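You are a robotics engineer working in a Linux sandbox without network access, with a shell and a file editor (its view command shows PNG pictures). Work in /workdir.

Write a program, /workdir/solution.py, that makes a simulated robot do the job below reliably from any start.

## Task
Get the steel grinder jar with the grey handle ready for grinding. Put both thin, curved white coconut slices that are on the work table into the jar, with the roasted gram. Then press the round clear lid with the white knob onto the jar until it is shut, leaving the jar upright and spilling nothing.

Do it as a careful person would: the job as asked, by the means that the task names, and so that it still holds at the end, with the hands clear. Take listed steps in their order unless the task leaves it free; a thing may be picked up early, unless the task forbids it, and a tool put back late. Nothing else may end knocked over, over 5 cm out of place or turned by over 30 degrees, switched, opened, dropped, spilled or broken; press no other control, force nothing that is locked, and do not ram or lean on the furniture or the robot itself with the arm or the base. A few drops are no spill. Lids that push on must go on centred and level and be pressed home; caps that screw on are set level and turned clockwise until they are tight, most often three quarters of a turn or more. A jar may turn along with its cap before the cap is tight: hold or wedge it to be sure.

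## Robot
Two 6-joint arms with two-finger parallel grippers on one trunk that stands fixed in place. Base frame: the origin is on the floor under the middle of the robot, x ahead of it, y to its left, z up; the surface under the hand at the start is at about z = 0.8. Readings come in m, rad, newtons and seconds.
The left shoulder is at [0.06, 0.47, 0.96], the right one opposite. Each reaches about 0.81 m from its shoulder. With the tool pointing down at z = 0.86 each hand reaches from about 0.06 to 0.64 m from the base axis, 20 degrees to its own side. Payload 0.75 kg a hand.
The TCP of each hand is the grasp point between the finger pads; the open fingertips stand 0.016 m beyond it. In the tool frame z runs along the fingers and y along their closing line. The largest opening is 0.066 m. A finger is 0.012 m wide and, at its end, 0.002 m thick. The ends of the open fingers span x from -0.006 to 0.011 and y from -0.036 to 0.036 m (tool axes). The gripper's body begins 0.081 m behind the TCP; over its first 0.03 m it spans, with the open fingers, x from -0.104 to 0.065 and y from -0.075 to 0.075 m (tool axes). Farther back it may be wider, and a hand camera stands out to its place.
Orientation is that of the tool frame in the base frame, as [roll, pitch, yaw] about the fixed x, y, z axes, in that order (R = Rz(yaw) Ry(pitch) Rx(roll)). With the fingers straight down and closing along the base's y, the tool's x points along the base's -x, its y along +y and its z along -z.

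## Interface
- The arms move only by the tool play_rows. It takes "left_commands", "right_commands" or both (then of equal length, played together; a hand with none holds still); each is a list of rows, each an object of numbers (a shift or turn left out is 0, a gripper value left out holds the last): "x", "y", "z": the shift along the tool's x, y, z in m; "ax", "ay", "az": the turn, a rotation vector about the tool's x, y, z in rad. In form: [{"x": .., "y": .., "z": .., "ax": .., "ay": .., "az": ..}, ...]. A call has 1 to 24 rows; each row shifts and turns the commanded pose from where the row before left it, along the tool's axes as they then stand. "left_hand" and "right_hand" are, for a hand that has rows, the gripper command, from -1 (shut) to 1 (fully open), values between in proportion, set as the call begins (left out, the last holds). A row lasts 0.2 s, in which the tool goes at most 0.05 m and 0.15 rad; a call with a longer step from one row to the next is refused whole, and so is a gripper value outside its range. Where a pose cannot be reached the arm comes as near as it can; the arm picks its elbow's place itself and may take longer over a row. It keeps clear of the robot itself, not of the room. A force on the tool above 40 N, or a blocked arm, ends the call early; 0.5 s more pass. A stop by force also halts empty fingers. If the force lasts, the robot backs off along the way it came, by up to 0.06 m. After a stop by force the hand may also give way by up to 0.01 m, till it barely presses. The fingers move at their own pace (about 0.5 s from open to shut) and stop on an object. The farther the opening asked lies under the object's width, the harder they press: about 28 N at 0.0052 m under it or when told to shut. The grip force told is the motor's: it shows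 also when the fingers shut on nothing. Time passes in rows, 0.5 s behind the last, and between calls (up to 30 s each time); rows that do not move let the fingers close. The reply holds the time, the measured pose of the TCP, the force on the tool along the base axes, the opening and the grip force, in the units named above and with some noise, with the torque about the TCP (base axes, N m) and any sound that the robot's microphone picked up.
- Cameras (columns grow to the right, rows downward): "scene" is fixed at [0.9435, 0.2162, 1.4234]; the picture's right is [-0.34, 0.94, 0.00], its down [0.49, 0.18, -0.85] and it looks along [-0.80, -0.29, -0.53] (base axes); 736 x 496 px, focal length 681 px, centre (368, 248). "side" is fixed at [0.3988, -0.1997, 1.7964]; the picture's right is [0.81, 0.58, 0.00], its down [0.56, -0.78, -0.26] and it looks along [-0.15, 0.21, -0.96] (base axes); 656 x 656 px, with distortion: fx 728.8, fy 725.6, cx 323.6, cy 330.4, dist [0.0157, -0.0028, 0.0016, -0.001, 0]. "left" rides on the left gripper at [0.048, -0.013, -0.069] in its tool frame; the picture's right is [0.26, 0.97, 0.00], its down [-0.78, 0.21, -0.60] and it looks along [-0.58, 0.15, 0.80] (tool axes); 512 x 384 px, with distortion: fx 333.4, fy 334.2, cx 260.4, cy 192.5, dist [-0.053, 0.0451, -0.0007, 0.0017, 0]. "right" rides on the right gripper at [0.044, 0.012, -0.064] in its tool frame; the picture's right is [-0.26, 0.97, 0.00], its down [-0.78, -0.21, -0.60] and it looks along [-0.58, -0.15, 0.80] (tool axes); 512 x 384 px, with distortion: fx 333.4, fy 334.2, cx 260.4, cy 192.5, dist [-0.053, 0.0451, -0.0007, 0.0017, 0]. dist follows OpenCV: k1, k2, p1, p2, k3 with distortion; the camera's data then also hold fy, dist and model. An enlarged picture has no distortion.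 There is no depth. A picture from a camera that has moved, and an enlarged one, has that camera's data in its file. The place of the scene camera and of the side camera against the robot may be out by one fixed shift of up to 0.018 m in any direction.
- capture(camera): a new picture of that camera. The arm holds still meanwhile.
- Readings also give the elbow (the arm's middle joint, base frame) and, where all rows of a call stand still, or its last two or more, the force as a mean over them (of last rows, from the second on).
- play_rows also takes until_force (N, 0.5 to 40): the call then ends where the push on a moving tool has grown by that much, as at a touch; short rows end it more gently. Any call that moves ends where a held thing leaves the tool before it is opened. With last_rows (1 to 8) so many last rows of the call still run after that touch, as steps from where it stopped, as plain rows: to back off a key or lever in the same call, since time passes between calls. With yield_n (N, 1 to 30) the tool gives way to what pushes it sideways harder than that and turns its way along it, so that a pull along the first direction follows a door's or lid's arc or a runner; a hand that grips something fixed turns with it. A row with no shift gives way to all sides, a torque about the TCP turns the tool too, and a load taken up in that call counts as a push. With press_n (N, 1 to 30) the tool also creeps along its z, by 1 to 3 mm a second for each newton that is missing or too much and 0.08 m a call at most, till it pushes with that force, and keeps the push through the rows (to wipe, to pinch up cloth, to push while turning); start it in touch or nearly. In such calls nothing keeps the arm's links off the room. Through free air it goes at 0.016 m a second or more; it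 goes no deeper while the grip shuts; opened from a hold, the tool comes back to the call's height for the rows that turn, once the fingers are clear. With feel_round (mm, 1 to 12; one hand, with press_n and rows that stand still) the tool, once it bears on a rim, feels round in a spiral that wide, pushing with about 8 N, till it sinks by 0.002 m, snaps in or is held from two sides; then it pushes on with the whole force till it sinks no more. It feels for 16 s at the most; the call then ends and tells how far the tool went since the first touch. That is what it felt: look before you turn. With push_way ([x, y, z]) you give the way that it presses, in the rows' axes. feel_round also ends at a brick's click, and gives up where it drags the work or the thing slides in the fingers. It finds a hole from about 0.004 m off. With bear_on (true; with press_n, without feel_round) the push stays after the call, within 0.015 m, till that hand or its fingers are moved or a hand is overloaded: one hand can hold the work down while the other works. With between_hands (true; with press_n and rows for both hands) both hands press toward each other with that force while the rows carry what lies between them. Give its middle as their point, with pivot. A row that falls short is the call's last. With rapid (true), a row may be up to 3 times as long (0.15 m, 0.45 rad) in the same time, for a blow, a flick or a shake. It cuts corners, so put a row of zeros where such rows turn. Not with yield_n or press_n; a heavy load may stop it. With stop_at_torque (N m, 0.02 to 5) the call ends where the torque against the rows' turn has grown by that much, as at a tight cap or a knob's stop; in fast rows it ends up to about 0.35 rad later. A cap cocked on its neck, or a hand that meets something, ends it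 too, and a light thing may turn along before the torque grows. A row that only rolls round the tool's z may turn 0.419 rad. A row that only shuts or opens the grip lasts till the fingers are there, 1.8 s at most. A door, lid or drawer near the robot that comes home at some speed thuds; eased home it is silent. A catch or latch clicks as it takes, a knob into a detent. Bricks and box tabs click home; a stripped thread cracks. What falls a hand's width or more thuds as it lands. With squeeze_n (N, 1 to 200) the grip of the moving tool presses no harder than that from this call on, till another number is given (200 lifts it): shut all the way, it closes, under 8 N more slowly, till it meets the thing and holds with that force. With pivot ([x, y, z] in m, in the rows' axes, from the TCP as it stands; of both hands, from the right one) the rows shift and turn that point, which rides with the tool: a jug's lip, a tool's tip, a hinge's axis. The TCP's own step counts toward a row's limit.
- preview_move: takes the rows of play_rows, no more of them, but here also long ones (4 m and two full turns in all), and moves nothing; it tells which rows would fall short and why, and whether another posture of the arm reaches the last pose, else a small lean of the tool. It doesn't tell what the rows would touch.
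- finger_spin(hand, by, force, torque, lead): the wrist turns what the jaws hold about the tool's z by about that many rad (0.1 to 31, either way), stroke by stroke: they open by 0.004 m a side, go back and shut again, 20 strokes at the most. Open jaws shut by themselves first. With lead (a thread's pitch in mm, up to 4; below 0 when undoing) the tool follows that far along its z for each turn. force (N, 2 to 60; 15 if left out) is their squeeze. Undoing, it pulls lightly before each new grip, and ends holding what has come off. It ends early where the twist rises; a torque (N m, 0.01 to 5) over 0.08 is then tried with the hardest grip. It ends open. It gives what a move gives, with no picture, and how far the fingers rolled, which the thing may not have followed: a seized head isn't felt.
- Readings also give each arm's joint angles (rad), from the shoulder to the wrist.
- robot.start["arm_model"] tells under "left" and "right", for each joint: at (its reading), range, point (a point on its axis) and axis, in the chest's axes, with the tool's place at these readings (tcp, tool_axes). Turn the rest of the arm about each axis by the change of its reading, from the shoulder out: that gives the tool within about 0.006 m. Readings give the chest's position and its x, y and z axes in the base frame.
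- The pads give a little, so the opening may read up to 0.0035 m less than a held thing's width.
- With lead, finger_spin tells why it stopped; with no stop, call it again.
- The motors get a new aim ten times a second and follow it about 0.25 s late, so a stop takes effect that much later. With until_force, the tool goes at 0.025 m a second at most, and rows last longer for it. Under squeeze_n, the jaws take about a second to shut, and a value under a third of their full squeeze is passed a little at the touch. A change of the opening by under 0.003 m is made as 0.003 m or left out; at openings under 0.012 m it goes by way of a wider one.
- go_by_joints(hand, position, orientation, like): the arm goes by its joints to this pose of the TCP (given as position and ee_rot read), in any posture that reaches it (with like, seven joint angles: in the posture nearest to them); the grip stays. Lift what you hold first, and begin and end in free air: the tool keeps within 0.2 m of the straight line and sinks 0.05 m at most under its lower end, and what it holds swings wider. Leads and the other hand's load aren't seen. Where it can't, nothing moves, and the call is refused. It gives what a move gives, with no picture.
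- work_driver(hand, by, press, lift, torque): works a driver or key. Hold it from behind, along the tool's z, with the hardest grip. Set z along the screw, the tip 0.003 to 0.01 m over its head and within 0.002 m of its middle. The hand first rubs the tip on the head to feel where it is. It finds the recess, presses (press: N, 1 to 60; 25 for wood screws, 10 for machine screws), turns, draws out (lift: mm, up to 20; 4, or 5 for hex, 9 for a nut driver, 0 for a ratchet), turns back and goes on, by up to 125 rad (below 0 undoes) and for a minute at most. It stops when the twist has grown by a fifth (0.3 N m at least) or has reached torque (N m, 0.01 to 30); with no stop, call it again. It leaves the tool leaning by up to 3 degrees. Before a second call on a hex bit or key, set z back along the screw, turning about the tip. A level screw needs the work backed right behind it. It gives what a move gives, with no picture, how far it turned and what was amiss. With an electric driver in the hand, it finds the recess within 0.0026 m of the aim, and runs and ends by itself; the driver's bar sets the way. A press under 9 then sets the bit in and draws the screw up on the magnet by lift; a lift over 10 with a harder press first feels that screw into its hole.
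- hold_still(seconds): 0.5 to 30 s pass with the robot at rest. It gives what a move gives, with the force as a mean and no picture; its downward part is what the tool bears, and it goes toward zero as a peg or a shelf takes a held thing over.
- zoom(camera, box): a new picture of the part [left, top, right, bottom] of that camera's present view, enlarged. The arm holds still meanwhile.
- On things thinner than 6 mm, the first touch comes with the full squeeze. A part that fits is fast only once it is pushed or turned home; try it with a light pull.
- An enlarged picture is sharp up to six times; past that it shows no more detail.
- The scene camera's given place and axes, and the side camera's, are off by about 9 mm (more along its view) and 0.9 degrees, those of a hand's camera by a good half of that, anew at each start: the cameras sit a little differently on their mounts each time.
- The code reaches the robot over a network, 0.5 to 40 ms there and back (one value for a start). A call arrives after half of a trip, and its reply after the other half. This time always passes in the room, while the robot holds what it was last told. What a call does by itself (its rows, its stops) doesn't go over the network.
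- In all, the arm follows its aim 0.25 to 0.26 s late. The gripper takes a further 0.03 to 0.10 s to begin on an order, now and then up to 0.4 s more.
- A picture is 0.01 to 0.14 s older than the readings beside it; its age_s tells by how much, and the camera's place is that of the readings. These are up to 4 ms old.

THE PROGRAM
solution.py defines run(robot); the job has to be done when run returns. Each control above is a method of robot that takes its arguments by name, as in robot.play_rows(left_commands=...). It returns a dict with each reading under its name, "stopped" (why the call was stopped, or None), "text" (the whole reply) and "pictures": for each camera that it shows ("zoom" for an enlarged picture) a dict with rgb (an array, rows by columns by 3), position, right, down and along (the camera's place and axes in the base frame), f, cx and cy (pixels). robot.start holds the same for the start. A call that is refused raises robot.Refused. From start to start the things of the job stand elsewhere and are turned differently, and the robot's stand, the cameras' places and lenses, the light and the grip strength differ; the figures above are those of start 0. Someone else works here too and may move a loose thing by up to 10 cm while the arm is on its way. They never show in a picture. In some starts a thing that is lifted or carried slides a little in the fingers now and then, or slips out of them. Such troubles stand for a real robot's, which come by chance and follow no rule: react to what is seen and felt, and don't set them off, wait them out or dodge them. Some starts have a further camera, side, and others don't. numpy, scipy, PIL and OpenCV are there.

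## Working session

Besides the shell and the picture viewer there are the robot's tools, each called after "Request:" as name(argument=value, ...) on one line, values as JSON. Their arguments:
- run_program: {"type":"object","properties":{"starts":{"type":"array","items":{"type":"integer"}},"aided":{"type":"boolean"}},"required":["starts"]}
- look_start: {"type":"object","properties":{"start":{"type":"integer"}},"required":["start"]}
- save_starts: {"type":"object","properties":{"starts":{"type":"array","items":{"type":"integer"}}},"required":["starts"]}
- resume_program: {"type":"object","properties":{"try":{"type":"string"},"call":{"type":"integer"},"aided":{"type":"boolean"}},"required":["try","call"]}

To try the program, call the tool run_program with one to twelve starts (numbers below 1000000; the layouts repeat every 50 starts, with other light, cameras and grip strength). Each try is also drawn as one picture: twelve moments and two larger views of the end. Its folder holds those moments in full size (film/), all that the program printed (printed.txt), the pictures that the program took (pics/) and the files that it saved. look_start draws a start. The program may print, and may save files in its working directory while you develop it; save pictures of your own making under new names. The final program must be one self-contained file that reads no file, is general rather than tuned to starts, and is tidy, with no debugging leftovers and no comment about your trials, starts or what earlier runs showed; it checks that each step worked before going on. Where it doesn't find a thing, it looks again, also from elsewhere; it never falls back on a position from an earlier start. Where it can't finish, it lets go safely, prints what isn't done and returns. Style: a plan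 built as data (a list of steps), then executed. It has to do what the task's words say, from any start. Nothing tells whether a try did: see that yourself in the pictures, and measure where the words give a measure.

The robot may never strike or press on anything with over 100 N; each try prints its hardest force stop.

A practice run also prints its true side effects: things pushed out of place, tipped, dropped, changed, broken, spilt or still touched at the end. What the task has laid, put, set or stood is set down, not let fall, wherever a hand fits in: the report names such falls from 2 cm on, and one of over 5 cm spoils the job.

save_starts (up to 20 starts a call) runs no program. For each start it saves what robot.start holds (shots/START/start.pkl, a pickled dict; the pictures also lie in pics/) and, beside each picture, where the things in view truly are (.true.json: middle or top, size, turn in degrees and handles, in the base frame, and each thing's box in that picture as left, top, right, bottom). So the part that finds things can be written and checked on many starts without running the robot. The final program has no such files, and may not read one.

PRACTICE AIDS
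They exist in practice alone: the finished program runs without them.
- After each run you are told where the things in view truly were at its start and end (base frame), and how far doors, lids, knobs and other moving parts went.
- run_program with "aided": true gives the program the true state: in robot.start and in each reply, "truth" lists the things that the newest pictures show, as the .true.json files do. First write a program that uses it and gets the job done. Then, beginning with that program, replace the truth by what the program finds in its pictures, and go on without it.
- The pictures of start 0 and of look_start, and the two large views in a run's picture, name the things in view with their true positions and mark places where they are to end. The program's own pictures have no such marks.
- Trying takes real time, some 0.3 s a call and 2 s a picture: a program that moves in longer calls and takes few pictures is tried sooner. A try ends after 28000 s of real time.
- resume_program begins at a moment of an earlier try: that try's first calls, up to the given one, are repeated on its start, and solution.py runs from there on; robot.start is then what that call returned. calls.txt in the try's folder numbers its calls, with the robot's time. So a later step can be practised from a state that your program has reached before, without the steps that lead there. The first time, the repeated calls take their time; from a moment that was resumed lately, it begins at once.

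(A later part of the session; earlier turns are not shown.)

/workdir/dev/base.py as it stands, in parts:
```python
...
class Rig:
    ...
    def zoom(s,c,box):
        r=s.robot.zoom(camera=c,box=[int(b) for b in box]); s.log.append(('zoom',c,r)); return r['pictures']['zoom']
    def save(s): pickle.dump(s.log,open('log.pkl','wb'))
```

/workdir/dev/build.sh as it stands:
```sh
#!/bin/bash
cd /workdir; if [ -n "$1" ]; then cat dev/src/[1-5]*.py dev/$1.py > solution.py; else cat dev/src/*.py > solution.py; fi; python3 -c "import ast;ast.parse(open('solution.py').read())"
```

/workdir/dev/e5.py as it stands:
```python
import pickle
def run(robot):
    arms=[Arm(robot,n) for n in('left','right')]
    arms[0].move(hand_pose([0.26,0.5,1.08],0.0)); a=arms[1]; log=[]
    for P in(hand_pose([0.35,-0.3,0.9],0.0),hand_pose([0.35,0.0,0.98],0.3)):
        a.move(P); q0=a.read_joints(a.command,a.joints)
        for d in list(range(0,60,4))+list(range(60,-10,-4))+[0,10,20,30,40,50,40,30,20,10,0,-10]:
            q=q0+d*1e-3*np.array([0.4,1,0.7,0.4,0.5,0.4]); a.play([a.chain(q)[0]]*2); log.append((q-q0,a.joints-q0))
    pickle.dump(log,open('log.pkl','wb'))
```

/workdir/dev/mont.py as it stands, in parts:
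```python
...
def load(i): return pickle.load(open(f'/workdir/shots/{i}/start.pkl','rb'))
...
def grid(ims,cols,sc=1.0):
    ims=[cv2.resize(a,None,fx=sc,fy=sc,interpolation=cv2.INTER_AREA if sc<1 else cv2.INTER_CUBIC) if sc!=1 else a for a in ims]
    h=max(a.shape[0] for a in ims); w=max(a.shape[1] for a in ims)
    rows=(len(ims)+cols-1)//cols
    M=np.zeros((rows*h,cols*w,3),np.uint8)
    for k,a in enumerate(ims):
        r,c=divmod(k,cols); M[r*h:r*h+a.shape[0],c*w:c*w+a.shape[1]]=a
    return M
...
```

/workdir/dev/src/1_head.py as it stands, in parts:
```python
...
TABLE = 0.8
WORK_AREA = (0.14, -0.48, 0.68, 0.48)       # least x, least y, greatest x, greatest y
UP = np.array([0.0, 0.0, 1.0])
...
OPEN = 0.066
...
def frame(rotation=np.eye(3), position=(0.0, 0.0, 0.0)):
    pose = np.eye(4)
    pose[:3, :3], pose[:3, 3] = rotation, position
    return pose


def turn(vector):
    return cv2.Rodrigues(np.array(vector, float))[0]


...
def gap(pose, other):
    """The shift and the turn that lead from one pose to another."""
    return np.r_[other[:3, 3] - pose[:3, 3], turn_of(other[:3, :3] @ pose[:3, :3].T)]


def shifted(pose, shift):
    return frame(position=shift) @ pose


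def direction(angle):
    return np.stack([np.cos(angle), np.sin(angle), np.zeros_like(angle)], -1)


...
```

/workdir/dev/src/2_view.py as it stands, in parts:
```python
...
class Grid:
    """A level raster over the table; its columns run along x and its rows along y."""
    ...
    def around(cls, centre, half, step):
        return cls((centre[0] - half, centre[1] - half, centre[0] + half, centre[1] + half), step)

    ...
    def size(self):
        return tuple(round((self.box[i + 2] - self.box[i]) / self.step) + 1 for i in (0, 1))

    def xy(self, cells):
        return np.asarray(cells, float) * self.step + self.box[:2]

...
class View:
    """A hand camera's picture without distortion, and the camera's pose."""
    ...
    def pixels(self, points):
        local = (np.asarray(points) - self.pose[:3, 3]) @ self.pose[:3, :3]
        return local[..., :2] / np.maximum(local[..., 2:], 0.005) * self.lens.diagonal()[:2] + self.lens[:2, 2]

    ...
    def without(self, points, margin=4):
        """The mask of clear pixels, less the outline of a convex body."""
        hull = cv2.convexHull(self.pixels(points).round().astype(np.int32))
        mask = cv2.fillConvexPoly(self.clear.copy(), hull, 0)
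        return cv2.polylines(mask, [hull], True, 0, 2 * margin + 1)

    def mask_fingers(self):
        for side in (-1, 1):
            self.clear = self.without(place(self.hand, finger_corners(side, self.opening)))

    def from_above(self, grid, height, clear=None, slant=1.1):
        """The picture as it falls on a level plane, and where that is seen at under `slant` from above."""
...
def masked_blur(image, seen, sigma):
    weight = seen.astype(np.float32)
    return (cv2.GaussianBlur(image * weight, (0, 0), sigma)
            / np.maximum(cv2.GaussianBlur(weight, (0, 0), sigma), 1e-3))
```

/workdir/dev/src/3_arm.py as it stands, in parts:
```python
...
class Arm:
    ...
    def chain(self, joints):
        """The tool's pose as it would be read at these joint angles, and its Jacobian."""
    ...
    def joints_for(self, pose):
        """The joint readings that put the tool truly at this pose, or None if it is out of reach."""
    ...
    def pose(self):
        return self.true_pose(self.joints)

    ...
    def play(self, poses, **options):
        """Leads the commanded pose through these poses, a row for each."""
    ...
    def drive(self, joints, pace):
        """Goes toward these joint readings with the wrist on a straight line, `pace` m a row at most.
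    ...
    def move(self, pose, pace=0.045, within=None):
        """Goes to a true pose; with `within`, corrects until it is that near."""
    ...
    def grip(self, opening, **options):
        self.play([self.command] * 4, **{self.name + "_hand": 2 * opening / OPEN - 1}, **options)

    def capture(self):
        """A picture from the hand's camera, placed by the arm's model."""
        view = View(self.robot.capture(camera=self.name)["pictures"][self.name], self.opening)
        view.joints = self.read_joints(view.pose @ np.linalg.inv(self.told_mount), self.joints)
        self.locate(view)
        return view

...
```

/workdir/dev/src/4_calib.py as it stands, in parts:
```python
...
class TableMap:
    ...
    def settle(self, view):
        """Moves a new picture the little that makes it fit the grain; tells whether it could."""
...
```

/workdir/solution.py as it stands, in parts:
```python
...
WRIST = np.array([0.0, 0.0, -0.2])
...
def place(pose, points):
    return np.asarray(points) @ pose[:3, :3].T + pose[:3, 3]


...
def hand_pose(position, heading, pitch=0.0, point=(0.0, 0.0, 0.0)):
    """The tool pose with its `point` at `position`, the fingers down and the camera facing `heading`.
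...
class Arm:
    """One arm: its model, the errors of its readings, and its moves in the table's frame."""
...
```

```bash
cd /workdir; python3 - <<'E'
import sys; sys.path.insert(0,'/workdir/dev'); sys.path.insert(0,'/workdir')
from mont import load
from solution import *
class R: start=load(2)
a=Arm(R,'right'); pose=hand_pose([0.35,0.0,0.98],0.3)
wrist = place(pose, WRIST) - a.shoulder; print(np.linalg.norm(wrist), wrist)
E
sed -i 's/hand_pose(\[0.35,0.0,0.98\],0.3)/hand_pose([0.35,0.0,0.98],0.3,0.3)/' dev/e5.py; dev/build.sh e5
```

```text
0.5947435657323247 [0.290294 0.470112 0.2201  ]
```

Request:
run_program(starts=[2], aided=true)

```text
start 2: the program ran to its end; ended at 99 s after 94 calls; force stops 0; side effects: none; picture: runs/008_start2/film.png
truly, at the start (base frame, m): coconut slice middle [0.428, -0.155, 0.803], turned -58.0 degrees; grinder jar middle [0.387, 0.001, 0.856], turned 178.0 degrees; coconut slice middle [0.305, -0.11, 0.803], turned -114.0 degrees; lid latch middle [0.46, -0.002, 0.904], slid to 0.0 (shut 0.0, open 0.009); jar spindle middle [0.364, 0.002, 0.831], turned to -0.0 degrees (shut 0.0, open 360.0); grinder jar lid middle [0.39, 0.15, 0.823], turned -90.0 degrees
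truly, at the end (base frame, m): coconut slice middle [0.428, -0.155, 0.803], turned -58.0 degrees; grinder jar middle [0.387, 0.001, 0.856], turned 178.0 degrees; coconut slice middle [0.305, -0.11, 0.803], turned -114.0 degrees; lid latch middle [0.46, -0.002, 0.904], slid to 0.0 (shut 0.0, open 0.009); jar spindle middle [0.364, 0.002, 0.831], turned to -0.0 degrees (shut 0.0, open 360.0); grinder jar lid middle [0.39, 0.15, 0.823], turned -90.0 degrees; tablespoon middle [0.621, -0.195, 0.809], turned -101.0 degrees; steel bowl middle [0.565, 0.5, 0.828], turned -90.0 degrees
truly, parts that move: lid latch slides from 0 (shut) to 9 (open) mm: 0 at the start, 0 to 0 on the way, 0 at the end; jar spindle turns from 0 (shut) to 360 (open) degrees: -0 at the start, -0 to -0 on the way, -0 at the end
```

```bash
cd /workdir; python3 - <<'E'
import pickle, numpy as np
L=pickle.load(open('runs/008_start2/log.pkl','rb'))
for part in(L[:45],L[45:]):
    c=np.array([l[0] for l in part])*1e3; q=np.array([l[1] for l in part])*1e3
    print('cmd2',' '.join('%3.0f'%v for v in c[:,1]))
    for j in range(6): print('lag%d'%j,' '.join('%3.0f'%v for v in (c-q)[:,j]))
E
```

```text
cmd2   0   4   8  12  16  20  24  28  32  36  40  44  48  52  56  60  56  52  48  44  40  36  32  28  24  20  16  12   8   4   0  -4  -8   0  10  20  30  40  50  40  30  20  10   0 -10
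lag0  -3  -1   1   2   4   5  -1   1  -2   0  -1   2   2   4  -2   1  -1  -1   1  -0  -3  -3  -3  -3  -1   1  -2  -0   1  -1   4   2   1   3   7   7  -1   0   0  -3  -4  -4  -2  -1  -1
lag1  11  13  12  15  16  18  12  14  14  17  11  13  13  13  16  16  11   7   3  -1  -5 -10 -13 -16 -20 -16 -20 -14 -16 -15 -15 -15 -14  -5   4  14  15  14  12   3  -8 -17 -18 -21 -17
lag2   3   1   2   4  -0  -1   1   3   5   2   3   3   4   5   4   8   5   3  -1  -4  -6  -4  -5  -5  -3   0  -0  -2  -5  -7  -9 -11 -12  -6   1   0   3   3   7  -2  -7  -5  -5  -3  -7
lag3 -10  -8  -9  -8 -11 -12  -7  -8 -10 -13 -11 -13  -7 -11  -6 -10 -11 -12 -13 -13  -7  -9  -9 -10 -14 -13  -9 -11 -11  -7 -15 -10 -13  -8 -11 -10  -5 -10  -9 -13  -9  -9 -11 -11 -15
lag4  -2   5   7   4   7   8   5   3   5   5   6   7   7   6   3   2  -2  -4  -6  -7  -5  -4  -4  -4  -5  -8  -8  -5  -6  -2  -4  -4  -0   4   5   6   5   6   2   1  -4  -4  -2  -5  -5
lag5   2   4   6   5  10  12   3   6   5   8   6  10   7   8  -1   4   1   6   5   6  -1  -1  -0   1   5   9   4   6   7   6  14   8   9   9  13  16   1   2   3   8   5   5   8   7   8
cmd2   0   4   8  12  16  20  24  28  32  36  40  44  48  52  56  60  56  52  48  44  40  36  32  28  24  20  16  12   8   4   0  -4  -8   0  10  20  30  40  50  40  30  20  10   0 -10
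lag0   2   2   3   3   4   5   1   1  -0   1   1   3   1   1  -1   1  -1  -2  -5  -5  -4  -4  -5  -3  -4  -3  -3  -4  -4  -4  -2  -3  -2   2   4   4   3   4   3  -1  -2  -3  -3  -0  -1
lag1   0   6   4   8  10   6   8   7   8   4   9  12   7   7   9   6   1  -3  -7 -11 -15 -20 -21 -27 -31 -35 -36 -37 -28 -31 -33 -36 -38 -26 -15  -5   6  15  11   1 -10 -20 -31 -36 -34
lag2   7   6  11   2   2   7   7   8   5  10   0  -1   3   6   8  10   8   6   6   4   1   5   1   5   8   7   4   5   2   2  -1   4   6   7  -3  -4  -5  -5   1  -9   1   5   8   4  -2
lag3  -0   3   1   2   1   3   2   5   4   4   4  -1   2   4   5  -1  -2  -3   1   4  -1  -2   1  -1  -2  -2  -2   0  -0  -1  -3   1  -3  -0   0   4   4   0   5   2  -4  -4  -2  -5  -2
lag4  -7  -1  -9  -2   1  -2  -2  -0  -1  -4   0   3   1  -2  -2  -2  -7  -9  -7  -9  -5  -9  -3  -7 -12 -11 -10 -13   0  -7  -7 -10 -14  -2   5   6  11   9   3  -1  -9 -12 -14 -14 -11
lag5  -1   0   3   1   2   2   0   0   1   1  -1   2  -0   1  -1   1  -1  -1  -5  -5  -5  -2  -2  -1   0  -0   1   1  -0  -2   1  -2   2   5   5   6   4   8  -2   0  -2  -2  -3   5   2
```

```bash
cd /workdir && sed -i 's/^DEAD_BAND = .*/DEAD_BAND = np.array([0.003, 0.032, 0.008, 0.003, 0.009, 0.003])    # of each joint'"'"'s friction/' dev/src/1_head.py && cat > dev/e5.py <<'E'
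def run(robot):
    arms=[Arm(robot,n) for n in('left','right')]
    arms[0].move(hand_pose([0.26,0.5,1.08],0.0)); a=arms[1]; rng=np.random.default_rng(1)
    for mode in(0,1,2):
        E=[]
        for k in range(8):
            P=hand_pose([rng.uniform(0.28,0.42),rng.uniform(-0.25,0.05),0.96],0.8,0.45)
            if a.joints_for(P) is None: continue
            a.move(shifted(P,UP*0.04)); j=a.joints_for(P); es=[]
            for it in range(6):
                if mode==0 or it==0: a.drive(j,0.02)
                else:
                    # position first; big joints only when needed
                    J=a.chain(a.joints)[1]; miss=gap(a.pose,P); W=np.array([1,1,1,.06,.06,.03])
                    cost=np.array([.1,.25,.15,.02,.02,.02]) if mode==1 else np.array([.1,.5,.1,.02,.02,.02])*0.5
                    if mode==2 and (j-a.joints)[1]*a.slack[1]>0: cost[1]=0.05
                    d=np.linalg.lstsq(np.vstack([J*W[:,None],np.diag(cost)]),np.r_[miss*W,np.zeros(6)],rcond=None)[0]
                    a.drive(a.joints+d,0.02)
                m=gap(a.pose,P); es.append([np.linalg.norm(m[:2])*1e3,abs(m[2])*1e3,np.degrees(np.linalg.norm(m[3:5]))])
            E.append(es)
        E=np.array(E); print(mode,len(E)); print(np.sqrt((E**2).mean(0)).T.round(1), E[:,:,0].min(1).round(1))
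E
dev/build.sh e5
```

```text
(no output)
```

Request:
run_program(starts=[2], aided=true)

```text
start 2: the program ran to its end; ended at 226 s after 170 calls; force stops 0; side effects: none; picture: runs/009_start2/film.png
truly, at the start (base frame, m): coconut slice middle [0.428, -0.155, 0.803], turned -58.0 degrees; grinder jar middle [0.387, 0.001, 0.856], turned 178.0 degrees; coconut slice middle [0.305, -0.11, 0.803], turned -114.0 degrees; lid latch middle [0.46, -0.002, 0.904], slid to 0.0 (shut 0.0, open 0.009); jar spindle middle [0.364, 0.002, 0.831], turned to -0.0 degrees (shut 0.0, open 360.0); grinder jar lid middle [0.39, 0.15, 0.823], turned -90.0 degrees
truly, at the end (base frame, m): coconut slice middle [0.428, -0.155, 0.803], turned -58.0 degrees; grinder jar middle [0.387, 0.001, 0.856], turned 178.0 degrees; coconut slice middle [0.305, -0.11, 0.803], turned -114.0 degrees; lid latch middle [0.46, -0.002, 0.904], slid to 0.0 (shut 0.0, open 0.009); jar spindle middle [0.364, 0.002, 0.831], turned to -0.0 degrees (shut 0.0, open 360.0); grinder jar lid middle [0.39, 0.15, 0.823], turned -90.0 degrees; tablespoon middle [0.621, -0.195, 0.809], turned -101.0 degrees; steel bowl middle [0.565, 0.5, 0.828], turned -90.0 degrees
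truly, parts that move: lid latch slides from 0 (shut) to 9 (open) mm: 0 at the start, 0 to 0 on the way, 0 at the end; jar spindle turns from 0 (shut) to 360 (open) degrees: -0 at the start, -0 to -0 on the way, -0 at the end
0 8
[[2.1 1.5 1.2 1.3 1.1 1.5]
 [3.3 1.9 1.6 1.3 0.9 1.2]
 [0.4 0.6 0.4 0.4 0.2 0.4]] [0.7 1.1 0.5 0.8 0.3 0.1 0.2 0.7]
1 8
[[2.8 1.2 1.3 1.4 1.  0.9]
 [3.2 1.6 1.5 1.5 0.7 0.8]
 [0.4 0.6 0.7 0.5 0.3 0.5]] [0.2 0.4 0.3 1.  0.3 0.7 0.3 0.6]
2 8
[[2.1 1.2 0.9 1.6 1.3 1.2]
 [2.8 2.  2.  1.2 1.5 1.4]
 [0.4 0.6 0.5 0.5 0.5 0.3]] [0.5 0.8 0.2 0.1 0.6 0.6 0.1 0.4]
```

```bash
cd /workdir && python3 - <<'E'
s=open('dev/e4.py').read()
i=s.index("    T={}")
open('dev/survey_part.py','w').write(s[:i])
open('dev/e6.py','w').write(s[:i]+'''
    ex=[]
    for a,tgt,pos,box in((arms[0],[0.39,0.2,0.823],[0.30,0.36,0.86],150),(arms[1],[0.30,0.03,0.856],[0.29,-0.22,0.90],200)):
        hd=np.arctan2(tgt[1]-pos[1],tgt[0]-pos[0])-a.side*0.15
        P=hand_pose(pos,hd,0.7); a.move(shifted(P,UP*0.15)); a.move(P); v=a.capture(); v.mask_fingers(); print(M.settle(v))
        u=v.pixels(tgt); z=robot.zoom(camera=a.name,box=[int(u[0]-box*0.7),int(u[1]-box*0.5),int(u[0]+box*0.7),int(u[1]+box*0.5)])['pictures']['zoom']
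        w=View(z,OPEN); w.pose=v.pose; ex+=[v,w]
        a.move(shifted(P,UP*0.15)); park(a)
    d=lambda v:dict(v.__dict__,rgb=v.rgb.astype('u1'))
    pickle.dump(dict(survey=[d(v) for _,v in shots],extra=[d(v) for v in ex],truth=robot.start['truth']),open('views.pkl','wb'))
''')
E
dev/build.sh e6
cat > dev/vl.py <<'E'
import sys,glob,pickle; sys.path.insert(0,'/workdir/dev')
src=''.join(open(f).read() for f in sorted(glob.glob('/workdir/dev/src/*.py')))
exec(compile(src,'src','exec'))
from mont import grid as mgrid, save, truth
np.set_printoptions(linewidth=200,suppress=True,precision=4)
def mk(d):
    v=View.__new__(View); v.__dict__.update(d); v.rgb=v.rgb.astype('f4'); return v
def loadv(run):
    D=pickle.load(open(f'/workdir/runs/{run}/views.pkl','rb'))
    return [mk(d) for d in D['survey']],[mk(d) for d in D['extra']],D['truth']
def u8(a): return np.ascontiguousarray(np.clip(a,0,255).astype('u1'))
def draw(im,v,pts,col=(255,0,0),sc=1):
    for u in v.pixels(pts):
        if abs(u).max()<5000: cv2.circle(im,tuple(np.round((u+0.5)*sc-0.5).astype(int).tolist()),0,col,-1)
def circ(c,r,z,n=120): return direction(np.linspace(0,2*np.pi,n,endpoint=False))*r+[c[0],c[1],z]
E
```

```text
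(no output)
```

Request:
run_program(starts=[0], aided=true)

```text
start 0: the program ran to its end; ended at 152 s after 55 calls; force stops 0; side effects: none; picture: runs/010_start0/film.png
truly, at the start (base frame, m): coconut slice middle [0.488, -0.195, 0.803], turned -31.0 degrees; grinder jar middle [0.295, 0.026, 0.856], turned 11.0 degrees; coconut slice middle [0.281, -0.123, 0.803], turned 107.0 degrees; lid latch middle [0.223, 0.012, 0.904], slid to 0.0 (shut 0.0, open 0.009); jar spindle middle [0.317, 0.03, 0.831], turned to -0.0 degrees (shut 0.0, open 360.0); grinder jar lid middle [0.39, 0.2, 0.823], turned -90.0 degrees
truly, at the end (base frame, m): coconut slice middle [0.488, -0.195, 0.803], turned -31.0 degrees; grinder jar middle [0.295, 0.026, 0.856], turned 11.0 degrees; coconut slice middle [0.281, -0.123, 0.803], turned 107.0 degrees; dough ball middle [0.549, -0.486, 0.816]; steel bowl middle [0.565, 0.55, 0.828], turned -90.0 degrees; dough ball middle [0.555, -0.41, 0.816]; small steel plate middle [0.575, -0.45, 0.809], turned -90.0 degrees; grinder jar lid middle [0.39, 0.2, 0.823], turned -90.0 degrees; dough ball middle [0.614, -0.451, 0.817]
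truly, parts that move: lid latch slides from 0 (shut) to 9 (open) mm: 0 at the start, 0 to 0 on the way, 0 at the end; jar spindle turns from 0 (shut) to 360 (open) degrees: -0 at the start, -0 to -0 on the way, -0 at the end
map 3.3s 46 [0.74 1.06] wob [0.0011 0.0012 0.0007 0.0007 0.0007 0.0004]
True
True
```

```bash
cd /workdir && python3 - <<'E'
exec(open('dev/vl.py').read())
S,X,T=loadv('010_start0')
# resample onto the vertical plane through the thing's axis, with a 10 mm grid
ims=[]
for v,c,hw,zt,res in((X[1],[0.39,0.2],0.07,0.86,0.0002),(X[3],[0.317,0.03],0.125,0.925,0.00035)):
    d=np.array(c)-v.pose[:2,3]; d/=np.linalg.norm(d); e=np.array([d[1],-d[0]])
    a,z=np.meshgrid(np.arange(-hw,hw,res),np.arange(zt,0.775,-res))
    P=np.stack([c[0]+a*e[0],c[1]+a*e[1],z],-1); u=v.pixels(P).astype('f4')
    im=u8(cv2.remap(v.rgb,u[...,0],u[...,1],cv2.INTER_CUBIC)*1.2)
    for zz in np.arange(0.8,zt,0.01):
        for aa in np.arange(-round(hw,2),hw,0.01): cv2.circle(im,(int(round((aa+hw)/res)),int(round((zt-zz)/res))),1,(255,0,0) if abs(aa)>1e-4 and zz>0.801 else (255,255,0),-1)
    ims.append(im); print(v.pose[:3,3])
save('dev/a.png',mgrid(ims,2))
save('dev/b.png',mgrid([u8(v.rgb*(0.5+0.5*v.clear[...,None])) for v in S],4,0.6))
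E
```

```text
[0.2558 0.4275 0.8835]
[ 0.2879 -0.3105  0.9251]
```

View /workdir/dev/a.png

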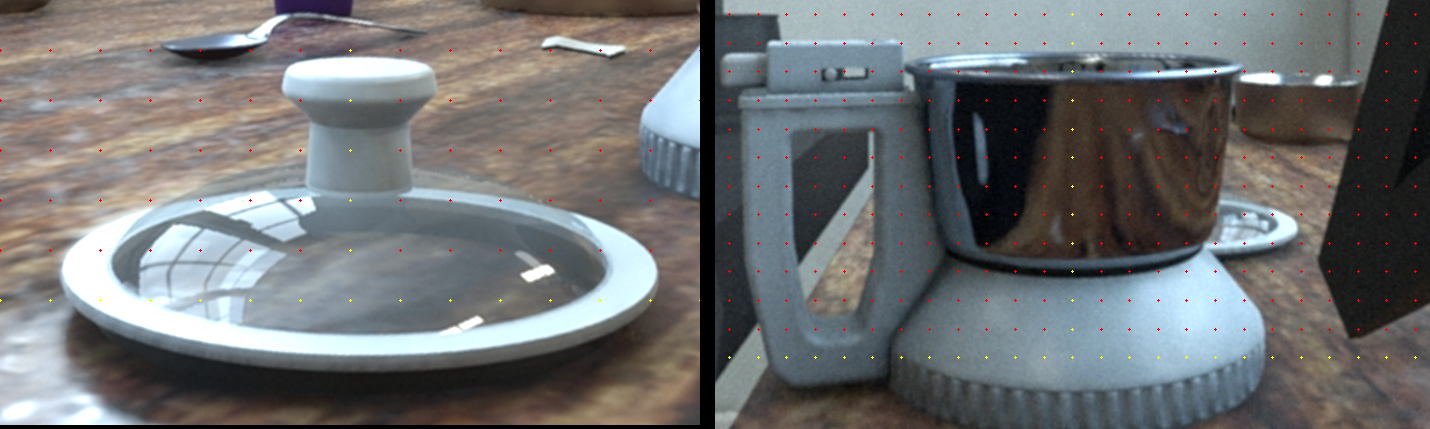

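View /workdir/dev/b.png

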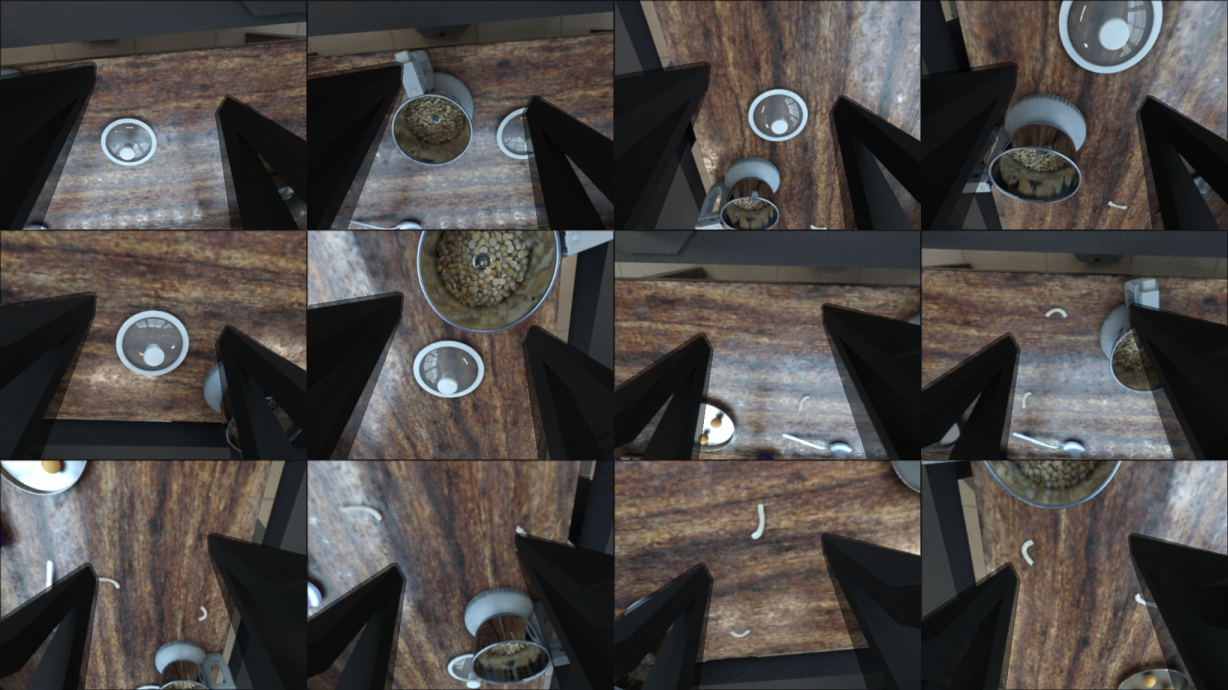

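```bash
cd /workdir && python3 - <<'E'
exec(open('dev/vl.py').read())
def unwrap(v,c,z,r0,r1,res=0.0002,n=500):
    a,r=np.meshgrid(np.linspace(0,2*np.pi,n),np.arange(r1,r0,-res))
    P=direction(a)*r[...,None]+[c[0],c[1],z]; u=v.pixels(P).astype('f4')
    im=u8(cv2.remap(v.rgb,u[...,0],u[...,1],cv2.INTER_CUBIC)*1.3)
    for rr in(0.05,0.055,0.06): im[int(round((r1-rr)/res)),::12]=(255,0,0)
    return im
ims=[]
for st in range(4):
    S,X,T=loadv(f'006_start{st}')
    c=[t for t in T if t['name']=='jar spindle'][0]['centre']; l=[t for t in T if t['name']=='grinder jar lid'][0]['centre']
    ims+=[unwrap(X[2],c,0.9015,0.044,0.068),unwrap(X[-1],c,0.9015,0.044,0.068),unwrap(X[1],l,0.807,0.044,0.068)]
save('dev/a.png',mgrid(ims,3))
E
```

```text
(no output)
```

View /workdir/dev/a.png

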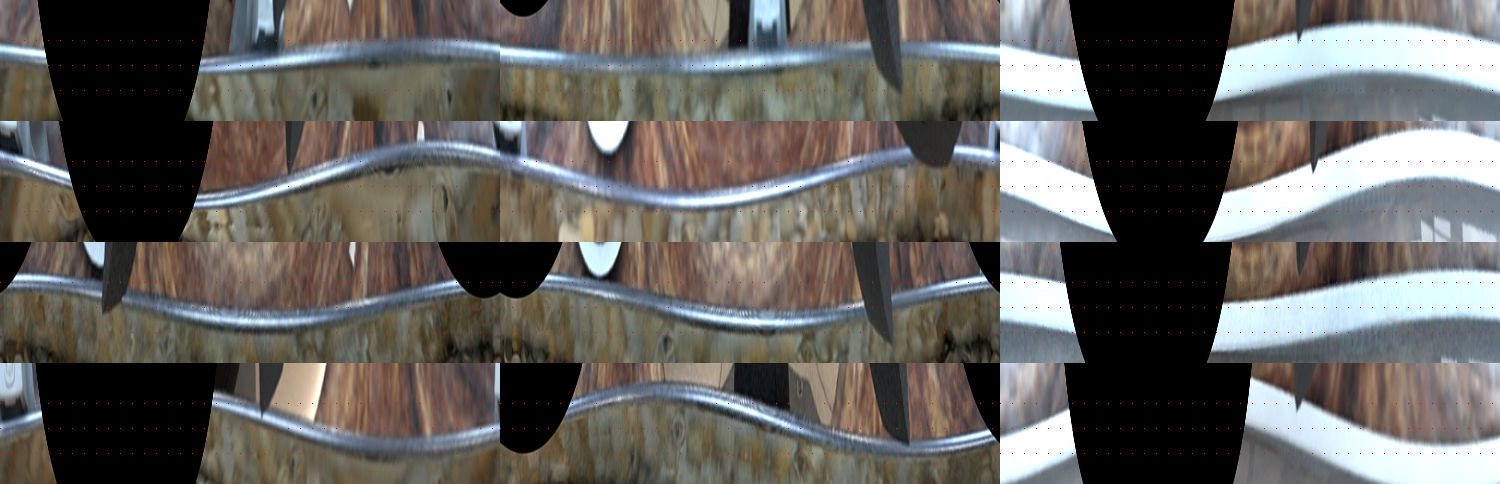

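```bash
cd /workdir && cat > dev/src/5_detect.py <<'E'
# ---------------------------------------------------------------------------- finding things

def whiteness(rgb):
    return np.log(rgb[..., 1] + rgb[..., 2] + 20)


def blueness(rgb):
    return np.log((rgb[..., 2] + 12) / (rgb[..., 0] + 12))


@dataclass(frozen=True)
class Band:
    """A level ring on a round thing that stands out from what lies on both sides of it."""
    radius: float
    height: float       # over the thing's foot
    width: float
    shade: object       # what it has more of than its surroundings
    contrast: float     # the least that counts


JAR_RIM = Band(0.0565, 0.1015, 0.004, blueness, 0.08)
LID_RING = Band(0.0547, 0.006, 0.0097, whiteness, 0.12)


def search_band(views, band, grid, foot=TABLE):
    """The best place on the grid for a band's middle, and the share of its edges that show there."""
    pad = int((band.radius + band.width) / grid.step) + 2
    wide = Grid(tuple(np.add(grid.box, np.array([-1, -1, 1, 1]) * pad * grid.step)), grid.step)
    votes = np.zeros((3,) + wide.size[::-1], np.float32)
    for view in views:
        rgb, seen = view.from_above(wide, foot + band.height)
        shade = cv2.GaussianBlur(band.shade(rgb), (0, 0), 0.7)
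        slope = np.array(np.gradient(shade)[::-1])
        votes[:2] += seen * slope / (np.hypot(*slope) + band.contrast / 5)
        votes[2] += seen
    offsets = np.stack(np.meshgrid(*[np.arange(-pad, pad + 1) * grid.step] * 2))
    radii = np.hypot(*offsets) + 1e-9
    inner, outer = (np.exp(-((radii - band.radius - side * band.width / 2) / grid.step) ** 2) for side in (-1, 1))
    total = (inner + outer).sum()
    agree = sum(cv2.filter2D(votes[axis], -1, (inner - outer) * offsets[axis] / radii / total) for axis in (0, 1))
    shown = cv2.filter2D(votes[2], -1, (inner + outer) / total)
    score = (agree / np.maximum(shown + 0.1, min(0.5 * len(views), 1.5)))[pad:-pad, pad:-pad]
    best = np.unravel_index(score.argmax(), score.shape)
    return grid.xy(best[::-1]), float(score[best])


def trace_band(view, band, pose, span):
    """The rays to the middle line of a band, looked for within `span` of where `pose` puts it."""
    step = 0.0002
    half = round(band.width / 2 / step)
    flank = min(half, 10)
    reach = round(span / step) + half + flank
    outward = direction(np.linspace(0, 2 * np.pi, 180, endpoint=False))
    radii = band.radius + step * np.arange(-reach, reach + 1)
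    pixels = view.pixels(place(pose, outward[:, None] * radii[:, None] + UP * band.height)).astype(np.float32)
    shade = band.shade(cv2.remap(cv2.GaussianBlur(view.rgb, (0, 0), 0.7), pixels, None, cv2.INTER_LINEAR))
    clear = cv2.remap(view.clear, pixels, None, cv2.INTER_NEAREST).all(1)
    shade = ndimage.uniform_filter1d(shade, 3, 0, mode="wrap")
    rise = ndimage.correlate1d(shade, np.r_[-np.ones(flank), 0, np.ones(flank)] / flank, 1)
    up, down = rise[:, flank:-flank - 2 * half], -rise[:, flank + 2 * half:-flank]
    best = np.sqrt(np.maximum(up, 0) * np.maximum(down, 0)).argmax(1)
    rows = np.arange(len(best))
    good = clear & (np.minimum(up, down)[rows, best] > band.contrast) & (best > 0) & (best < up.shape[1] - 1)
    return view.rays(pixels[rows, best + half + flank][good]) @ view.pose[:3, :3].T


def off_circle(eye, rays, pose, radius, height):
    """How far outside a circle of a thing the rays pass."""
    eye, rays = place(np.linalg.inv(pose), eye), rays @ pose[:3, :3]
    return np.linalg.norm(eye[:2] + rays[:, :2] * (height - eye[2]) / rays[:, 2:], axis=1) - radius


E
python3 - <<'E'
exec(open('dev/vl.py').read())
import time
for run in ['006_start0','006_start1','006_start2','006_start3','010_start0']:
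    S,X,T=loadv(run)
    c=[t for t in T if t['name']=='jar spindle'][0]['centre']; l=[t for t in T if t['name']=='grinder jar lid'][0]['centre']
    for band,tr in((JAR_RIM,c),(LID_RING,l)):
        t=time.time(); xy,sc=search_band(S,band,Grid(WORK_AREA,0.002)); t=time.time()-t
        singles=[search_band([v],band,Grid.around(xy,0.13,0.0015)) for v in X]
        pose=frame(position=[*xy,TABLE]); V=[v for v in S+X if v.hand is not None]
        for span in(0.004,0.002):
            R=[(v.pose[:3,3],trace_band(v,band,pose,span)) for v in V]
            f=lambda x:np.concatenate([off_circle(e,r,frame(position=[x[0],x[1],TABLE]),x[2],x[3]) for e,r in R])/0.0003
            s=least_squares(f,[*xy,band.radius,band.height],loss='cauchy',x_scale=0.001); pose=frame(position=[*s.x[:2],TABLE])
        per=[]
        for e,r in R:
            if len(r)>90: per.append(np.round((least_squares(lambda x:off_circle(e,r,frame(position=[x[0],x[1],TABLE]),*s.x[2:])/0.0003,s.x[:2],loss='cauchy',x_scale=0.001).x-s.x[:2])*1e3,1).tolist())
        print(run,'sc %.2f %.1fs'%(sc,t),'d',((s.x[:2]-tr[:2])*1e3).round(1),'r,h',(s.x[2:]*1e3).round(2),'mad %.2f'%(np.median(np.abs(s.fun))*0.3),' '.join('%.2f%s'%(b,'' if np.linalg.norm(a-xy)<0.005 else 'x') for a,b in singles),per[-5:])
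E
```

```text
006_start0 sc 0.44 0.2s d [ 0.9 -1.2] r,h [ 56.46 102.18] mad 0.15 0.41 0.14x 0.64 0.12x 0.36 0.65 [[0.0, 0.1], [0.2, 0.1], [-0.0, -0.1]]
006_start0 sc 0.77 0.2s d [-0.2 -3.5] r,h [54.18  8.42] mad 0.08 0.79 0.78 0.15x 0.18x 0.30x 0.41 [[0.0, 0.0], [0.0, -0.0], [0.1, 0.1], [0.0, -0.0], [-0.0, -0.1]]
006_start1 sc 0.46 0.2s d [ 3.6 -3.2] r,h [ 56.78 102.67] mad 0.20 0.33 0.20x 0.58 0.25 0.22 0.64 [[0.4, 0.3], [-0.0, 0.2], [-0.0, -0.1], [-0.1, -0.1]]
006_start1 sc 0.69 0.2s d [ 4.1 -4.6] r,h [54.41  8.49] mad 0.08 0.80 0.77 0.26x 0.22x 0.35 0.82 [[-0.0, -0.1], [0.1, 0.0], [-0.0, -0.0], [-0.0, -0.1], [0.0, 0.1]]
006_start2 sc 0.46 0.2s d [4. 1.] r,h [ 56.31 102.1 ] mad 0.18 0.39 0.22x 0.71 0.29 0.57 0.68 [[-0.0, -0.1], [0.0, 0.2]]
006_start2 sc 0.64 0.2s d [ 2.6 -1.2] r,h [54.06  8.51] mad 0.12 0.79 0.79 0.62 0.33x 0.27x 0.75 [[-0.0, -0.1], [0.2, -0.0], [0.0, 0.2], [0.1, -0.1], [0.0, 0.0]]
006_start3 sc 0.49 0.2s d [-1.9  5.4] r,h [ 56.55 102.29] mad 0.20 0.17x 0.17x 0.65 0.28 0.31 0.69 [[0.4, 0.2], [-0.2, 0.1], [0.1, -0.1], [-0.2, -0.1]]
006_start3 sc 0.72 0.2s d [-6.2  5.3] r,h [54.22  8.49] mad 0.10 0.77 0.77 0.18x 0.46 0.39x 0.24x [[0.0, -0.1], [0.0, -0.0], [-0.0, -0.1], [-0.0, -0.0], [0.0, 0.0]]
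010_start0 sc 0.44 0.2s d [ 0.7 -1.3] r,h [ 56.5 102.2] mad 0.17 0.00x 0.00x 0.00x 0.00x [[0.1, 0.0]]
010_start0 sc 0.76 0.1s d [-0.4 -3.6] r,h [54.15  8.45] mad 0.08 0.22x 0.05x 0.00x 0.00x [[-0.1, 0.0], [-0.0, -0.1], [0.0, 0.0], [0.0, -0.0], [0.0, 0.1]]
```

```bash
cd /workdir && sed -i 's/^JAR_RIM = .*/JAR_RIM = Band(0.0565, 0.1022, 0.004, blueness, 0.08)/; s/^LID_RING = .*/LID_RING = Band(0.0542, 0.0085, 0.0100, whiteness, 0.12)/' dev/src/5_detect.py && cat >> dev/src/5_detect.py <<'E'
def fit_standing(views, band, centre, foot=TABLE):
    """The middle of a band on an upright thing, refined from `centre`; None if it isn't there."""
    for span in (0.005, 0.002):
        traces = [(view.pose[:3, 3], trace_band(view, band, frame(position=[*centre, foot]), span)) for view in views]
        if sum(len(rays) for _, rays in traces) < 60:
            return None
        fit = least_squares(lambda xy: np.concatenate([
            off_circle(eye, rays, frame(position=[*xy, foot]), band.radius, band.height) for eye, rays in traces]),
            centre, loss="cauchy", f_scale=0.0004, x_scale=0.001)
        centre = fit.x
    return centre if (np.abs(fit.fun) < 0.0008).sum() >= 55 else None


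def find_standing(views, band, grid):
    centre, score = search_band(views, band, grid)
    return fit_standing(views, band, centre) if score > 0.3 else None


def cylinder(*sections):
    """Corner points round the z axis, from (radius, height) pairs."""
    outward = direction(np.linspace(0, 2 * np.pi, 24, endpoint=False))
    return np.vstack([outward * radius + UP * height for radius, height in sections])


def box(xs, ys, zs):
    return np.array([(x, y, z) for x in xs for y in ys for z in zs])


JAR_BODY = cylinder((0.066, 0.0), (0.066, 0.014), (0.059, 0.104))
JAR_HANDLE = box((0.05, 0.124), (-0.014, 0.014), (0.0, 0.113))
LID_BODY = cylinder((0.06, 0.0), (0.06, 0.01), (0.016, 0.047))


def find_jar(views, grid):
    """The pose of the jar's foot, with x toward its handle, or None."""
    centre = find_standing(views, JAR_RIM, grid)
    if centre is None:
        return None
    angles = np.radians(np.arange(0, 360, 2))
    top = direction(angles)[:, None] * np.linspace(0.066, 0.1, 12)[:, None] + [*centre, TABLE + 0.111]
    pale, count = np.zeros(len(angles)), np.zeros(len(angles))
    for view in views:
        pixels = view.pixels(top).astype(np.float32)
        clear = cv2.remap(view.clear, pixels, None, cv2.INTER_NEAREST)
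        rgb = cv2.remap(view.rgb, pixels, None, cv2.INTER_LINEAR)
        table = view.rgb[view.clear > 0]
        grey = np.minimum(blueness(rgb) - np.median(blueness(table)), whiteness(rgb) - np.median(whiteness(table)))
        pale += (np.clip(grey, -0.1, 0.2) * clear).mean(1)
        count += clear.mean(1)
    pale = ndimage.gaussian_filter1d(pale / (count + 0.2), 2, mode="wrap")
    return frame(turn(UP * angles[pale.argmax()]), [*centre, TABLE])


def paleness(views, grid, hidden):
    """How much paler than the table around it each place is, at the least, in the views that show it."""
    layers = []
    for view in views:
        clear = view.clear
        for body in hidden:
            clear = clear & view.without(body, 2)
        rgb, seen = view.from_above(grid, TABLE + 0.004, clear)
        if seen.any():
            shade = cv2.GaussianBlur(whiteness(rgb), (0, 0), 0.0008 / grid.step)
            shade = np.where(seen, shade, masked_blur(shade, seen, 0.008 / grid.step))
            coarse = cv2.resize(shade, None, fx=grid.step / 0.003, fy=grid.step / 0.003, interpolation=cv2.INTER_AREA)
            around = cv2.resize(ndimage.median_filter(coarse, 13), grid.size)
            layers.append(np.where(seen, shade - around, np.nan))
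    layers = np.array(layers + [np.full(grid.size[::-1], np.nan)])
    count = np.isfinite(layers).sum(0)
    ranked = np.nan_to_num(np.sort(layers, 0))
    return np.take_along_axis(ranked, np.maximum(count - 1, 0)[None] // 2, 0)[0], count


E
python3 - <<'E'
exec(open('dev/vl.py').read())
import time
ims=[];cl=[]
for run in ['006_start0','006_start1','006_start2','006_start3']:
    S,X,T=loadv(run)
    G=Grid(WORK_AREA,0.002); jar=find_jar(S,G); lid=frame(position=[*find_standing(S,LID_RING,G),TABLE])
    hid=[place(jar,JAR_BODY),place(jar,JAR_HANDLE),place(lid,LID_BODY)]
    print(np.degrees(np.arctan2(-jar[1,0],-jar[0,0])),[t['yaw'] for t in T if t['name']=='grinder jar'])
    t=time.time(); p,n=paleness(S,Grid(WORK_AREA,0.0015),hid); print(time.time()-t)
    im=u8(np.stack([p*300]*3,-1)); im[n==0]=(0,0,90); im[n==1,2]+=40; ims.append(im)
    for v,t in zip(X[3:5],[t for t in T if t['name']=='coconut slice']):
        g=Grid.around(t['centre'],0.045,0.0005); p,n=paleness([v],g,hid); cl+=[u8(v.from_above(g,TABLE+.004)[0]),u8(np.stack([p*250]*3,-1))]
a=mgrid(ims,4); b=mgrid(cl,8); save('dev/a.png',np.vstack([a,cv2.resize(b,(a.shape[1],b.shape[0]))]))
E
```

```text
12.00000000000001 [11.0]
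0.9170129299163818
-170.0 [-170.0]
0.8272500038146973
178.00000000000003 [178.0]
0.8545901775360107
-176.0 [-177.0]
0.8382408618927002
```

View /workdir/dev/a.png

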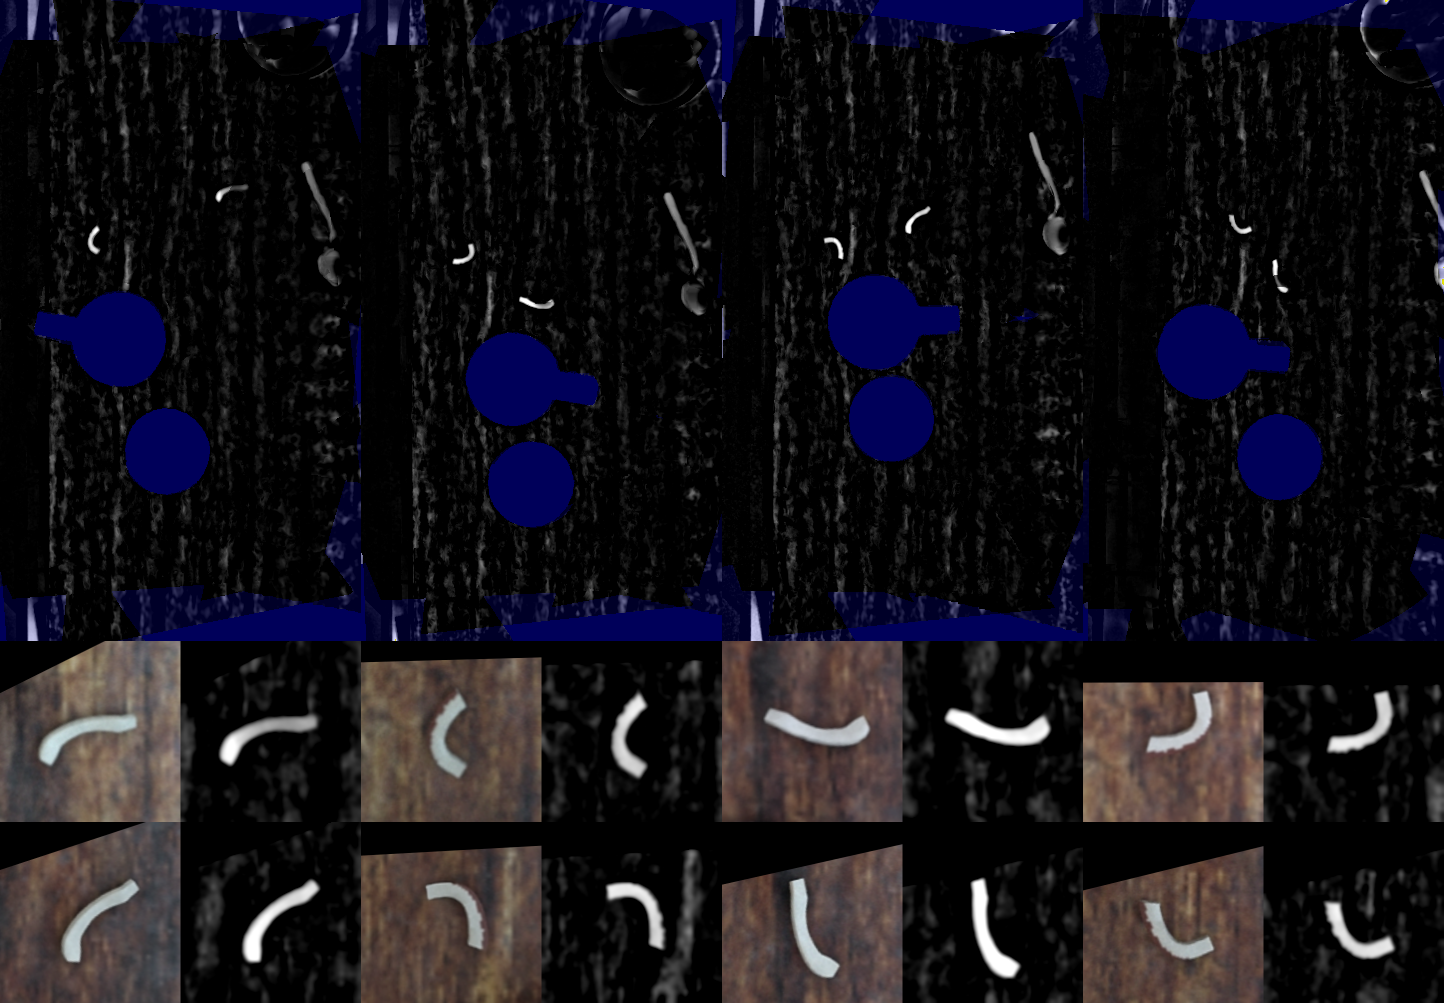

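```bash
cd /workdir
cp dev/survey_part.py dev/e7.py && cat >> dev/e7.py <<'E'
    S=[v for _,v in shots]; G=Grid(WORK_AREA,0.002); jar=find_jar(S,G); lid=find_standing(S,LID_RING,G); L,R=arms; ex=[]
    def look(a):
        v=a.capture(); v.mask_fingers(); h=v.hand; ok=M.settle(v); a.touch_up=v.hand@np.linalg.inv(h); ex.append(v); return v
    def say(tag,a):
        t=a.reply['text']; extra=[l for l in t.split('\n') if not l.startswith(('left','right','chest','t:'))]
        print(tag,((a.pose[:3,3]-[*jar[:2,3],0])*1e3).round(1),'cmdz %.1f'%(a.command[2,3]*1e3),'F',a.force,'w',a.opening,extra)
    hd=-0.6
    L.move(hand_pose([*lid,0.95],hd)); v=look(L); lid=fit_standing([v],LID_RING,lid)
    L.move(hand_pose([*lid,0.875],hd),within=0.002); look(L)
    L.move(hand_pose([*lid,0.846],hd),0.015,within=0.0015); look(L); L.grip(0); say('grip',L); look(L)
    L.move(hand_pose([*lid,0.90],hd),0.015); look(L)
    L.move(hand_pose([*lid,0.98],hd),0.025)
    c=jar[:2,3]-0.001*jar[:2,0]
    R.move(hand_pose([c[0]+0.04,c[1]-0.2,1.0],1.9,0.4))
    L.move(hand_pose([*c,0.98],hd),0.025,within=0.002); look(L); look(R)
    L.move(hand_pose([*c,0.962],hd),0.01,within=0.001); look(L); look(R); say('hover',L)
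    try:
      for k in range(16):
        L.play([shifted(L.command,-UP*0.002)]*2); say('dn',L)
        if L.force[2]>30: break
    except Trouble as e: print(e)
    look(L); look(R)
    L.play([shifted(L.command,UP*0.006)]*2); say('up',L)
    L.grip(0.06); say('open',L); L.move(hand_pose([*c,1.03],hd),0.02); look(L); look(R); park(L); park(R)
    d=lambda v:dict(v.__dict__,rgb=v.rgb.astype('u1'))
    pickle.dump(dict(survey=[d(v) for _,v in shots],extra=[d(v) for v in ex],truth=robot.start['truth']),open('views.pkl','wb'))
E
dev/build.sh e7
```

```text
(no output)
```

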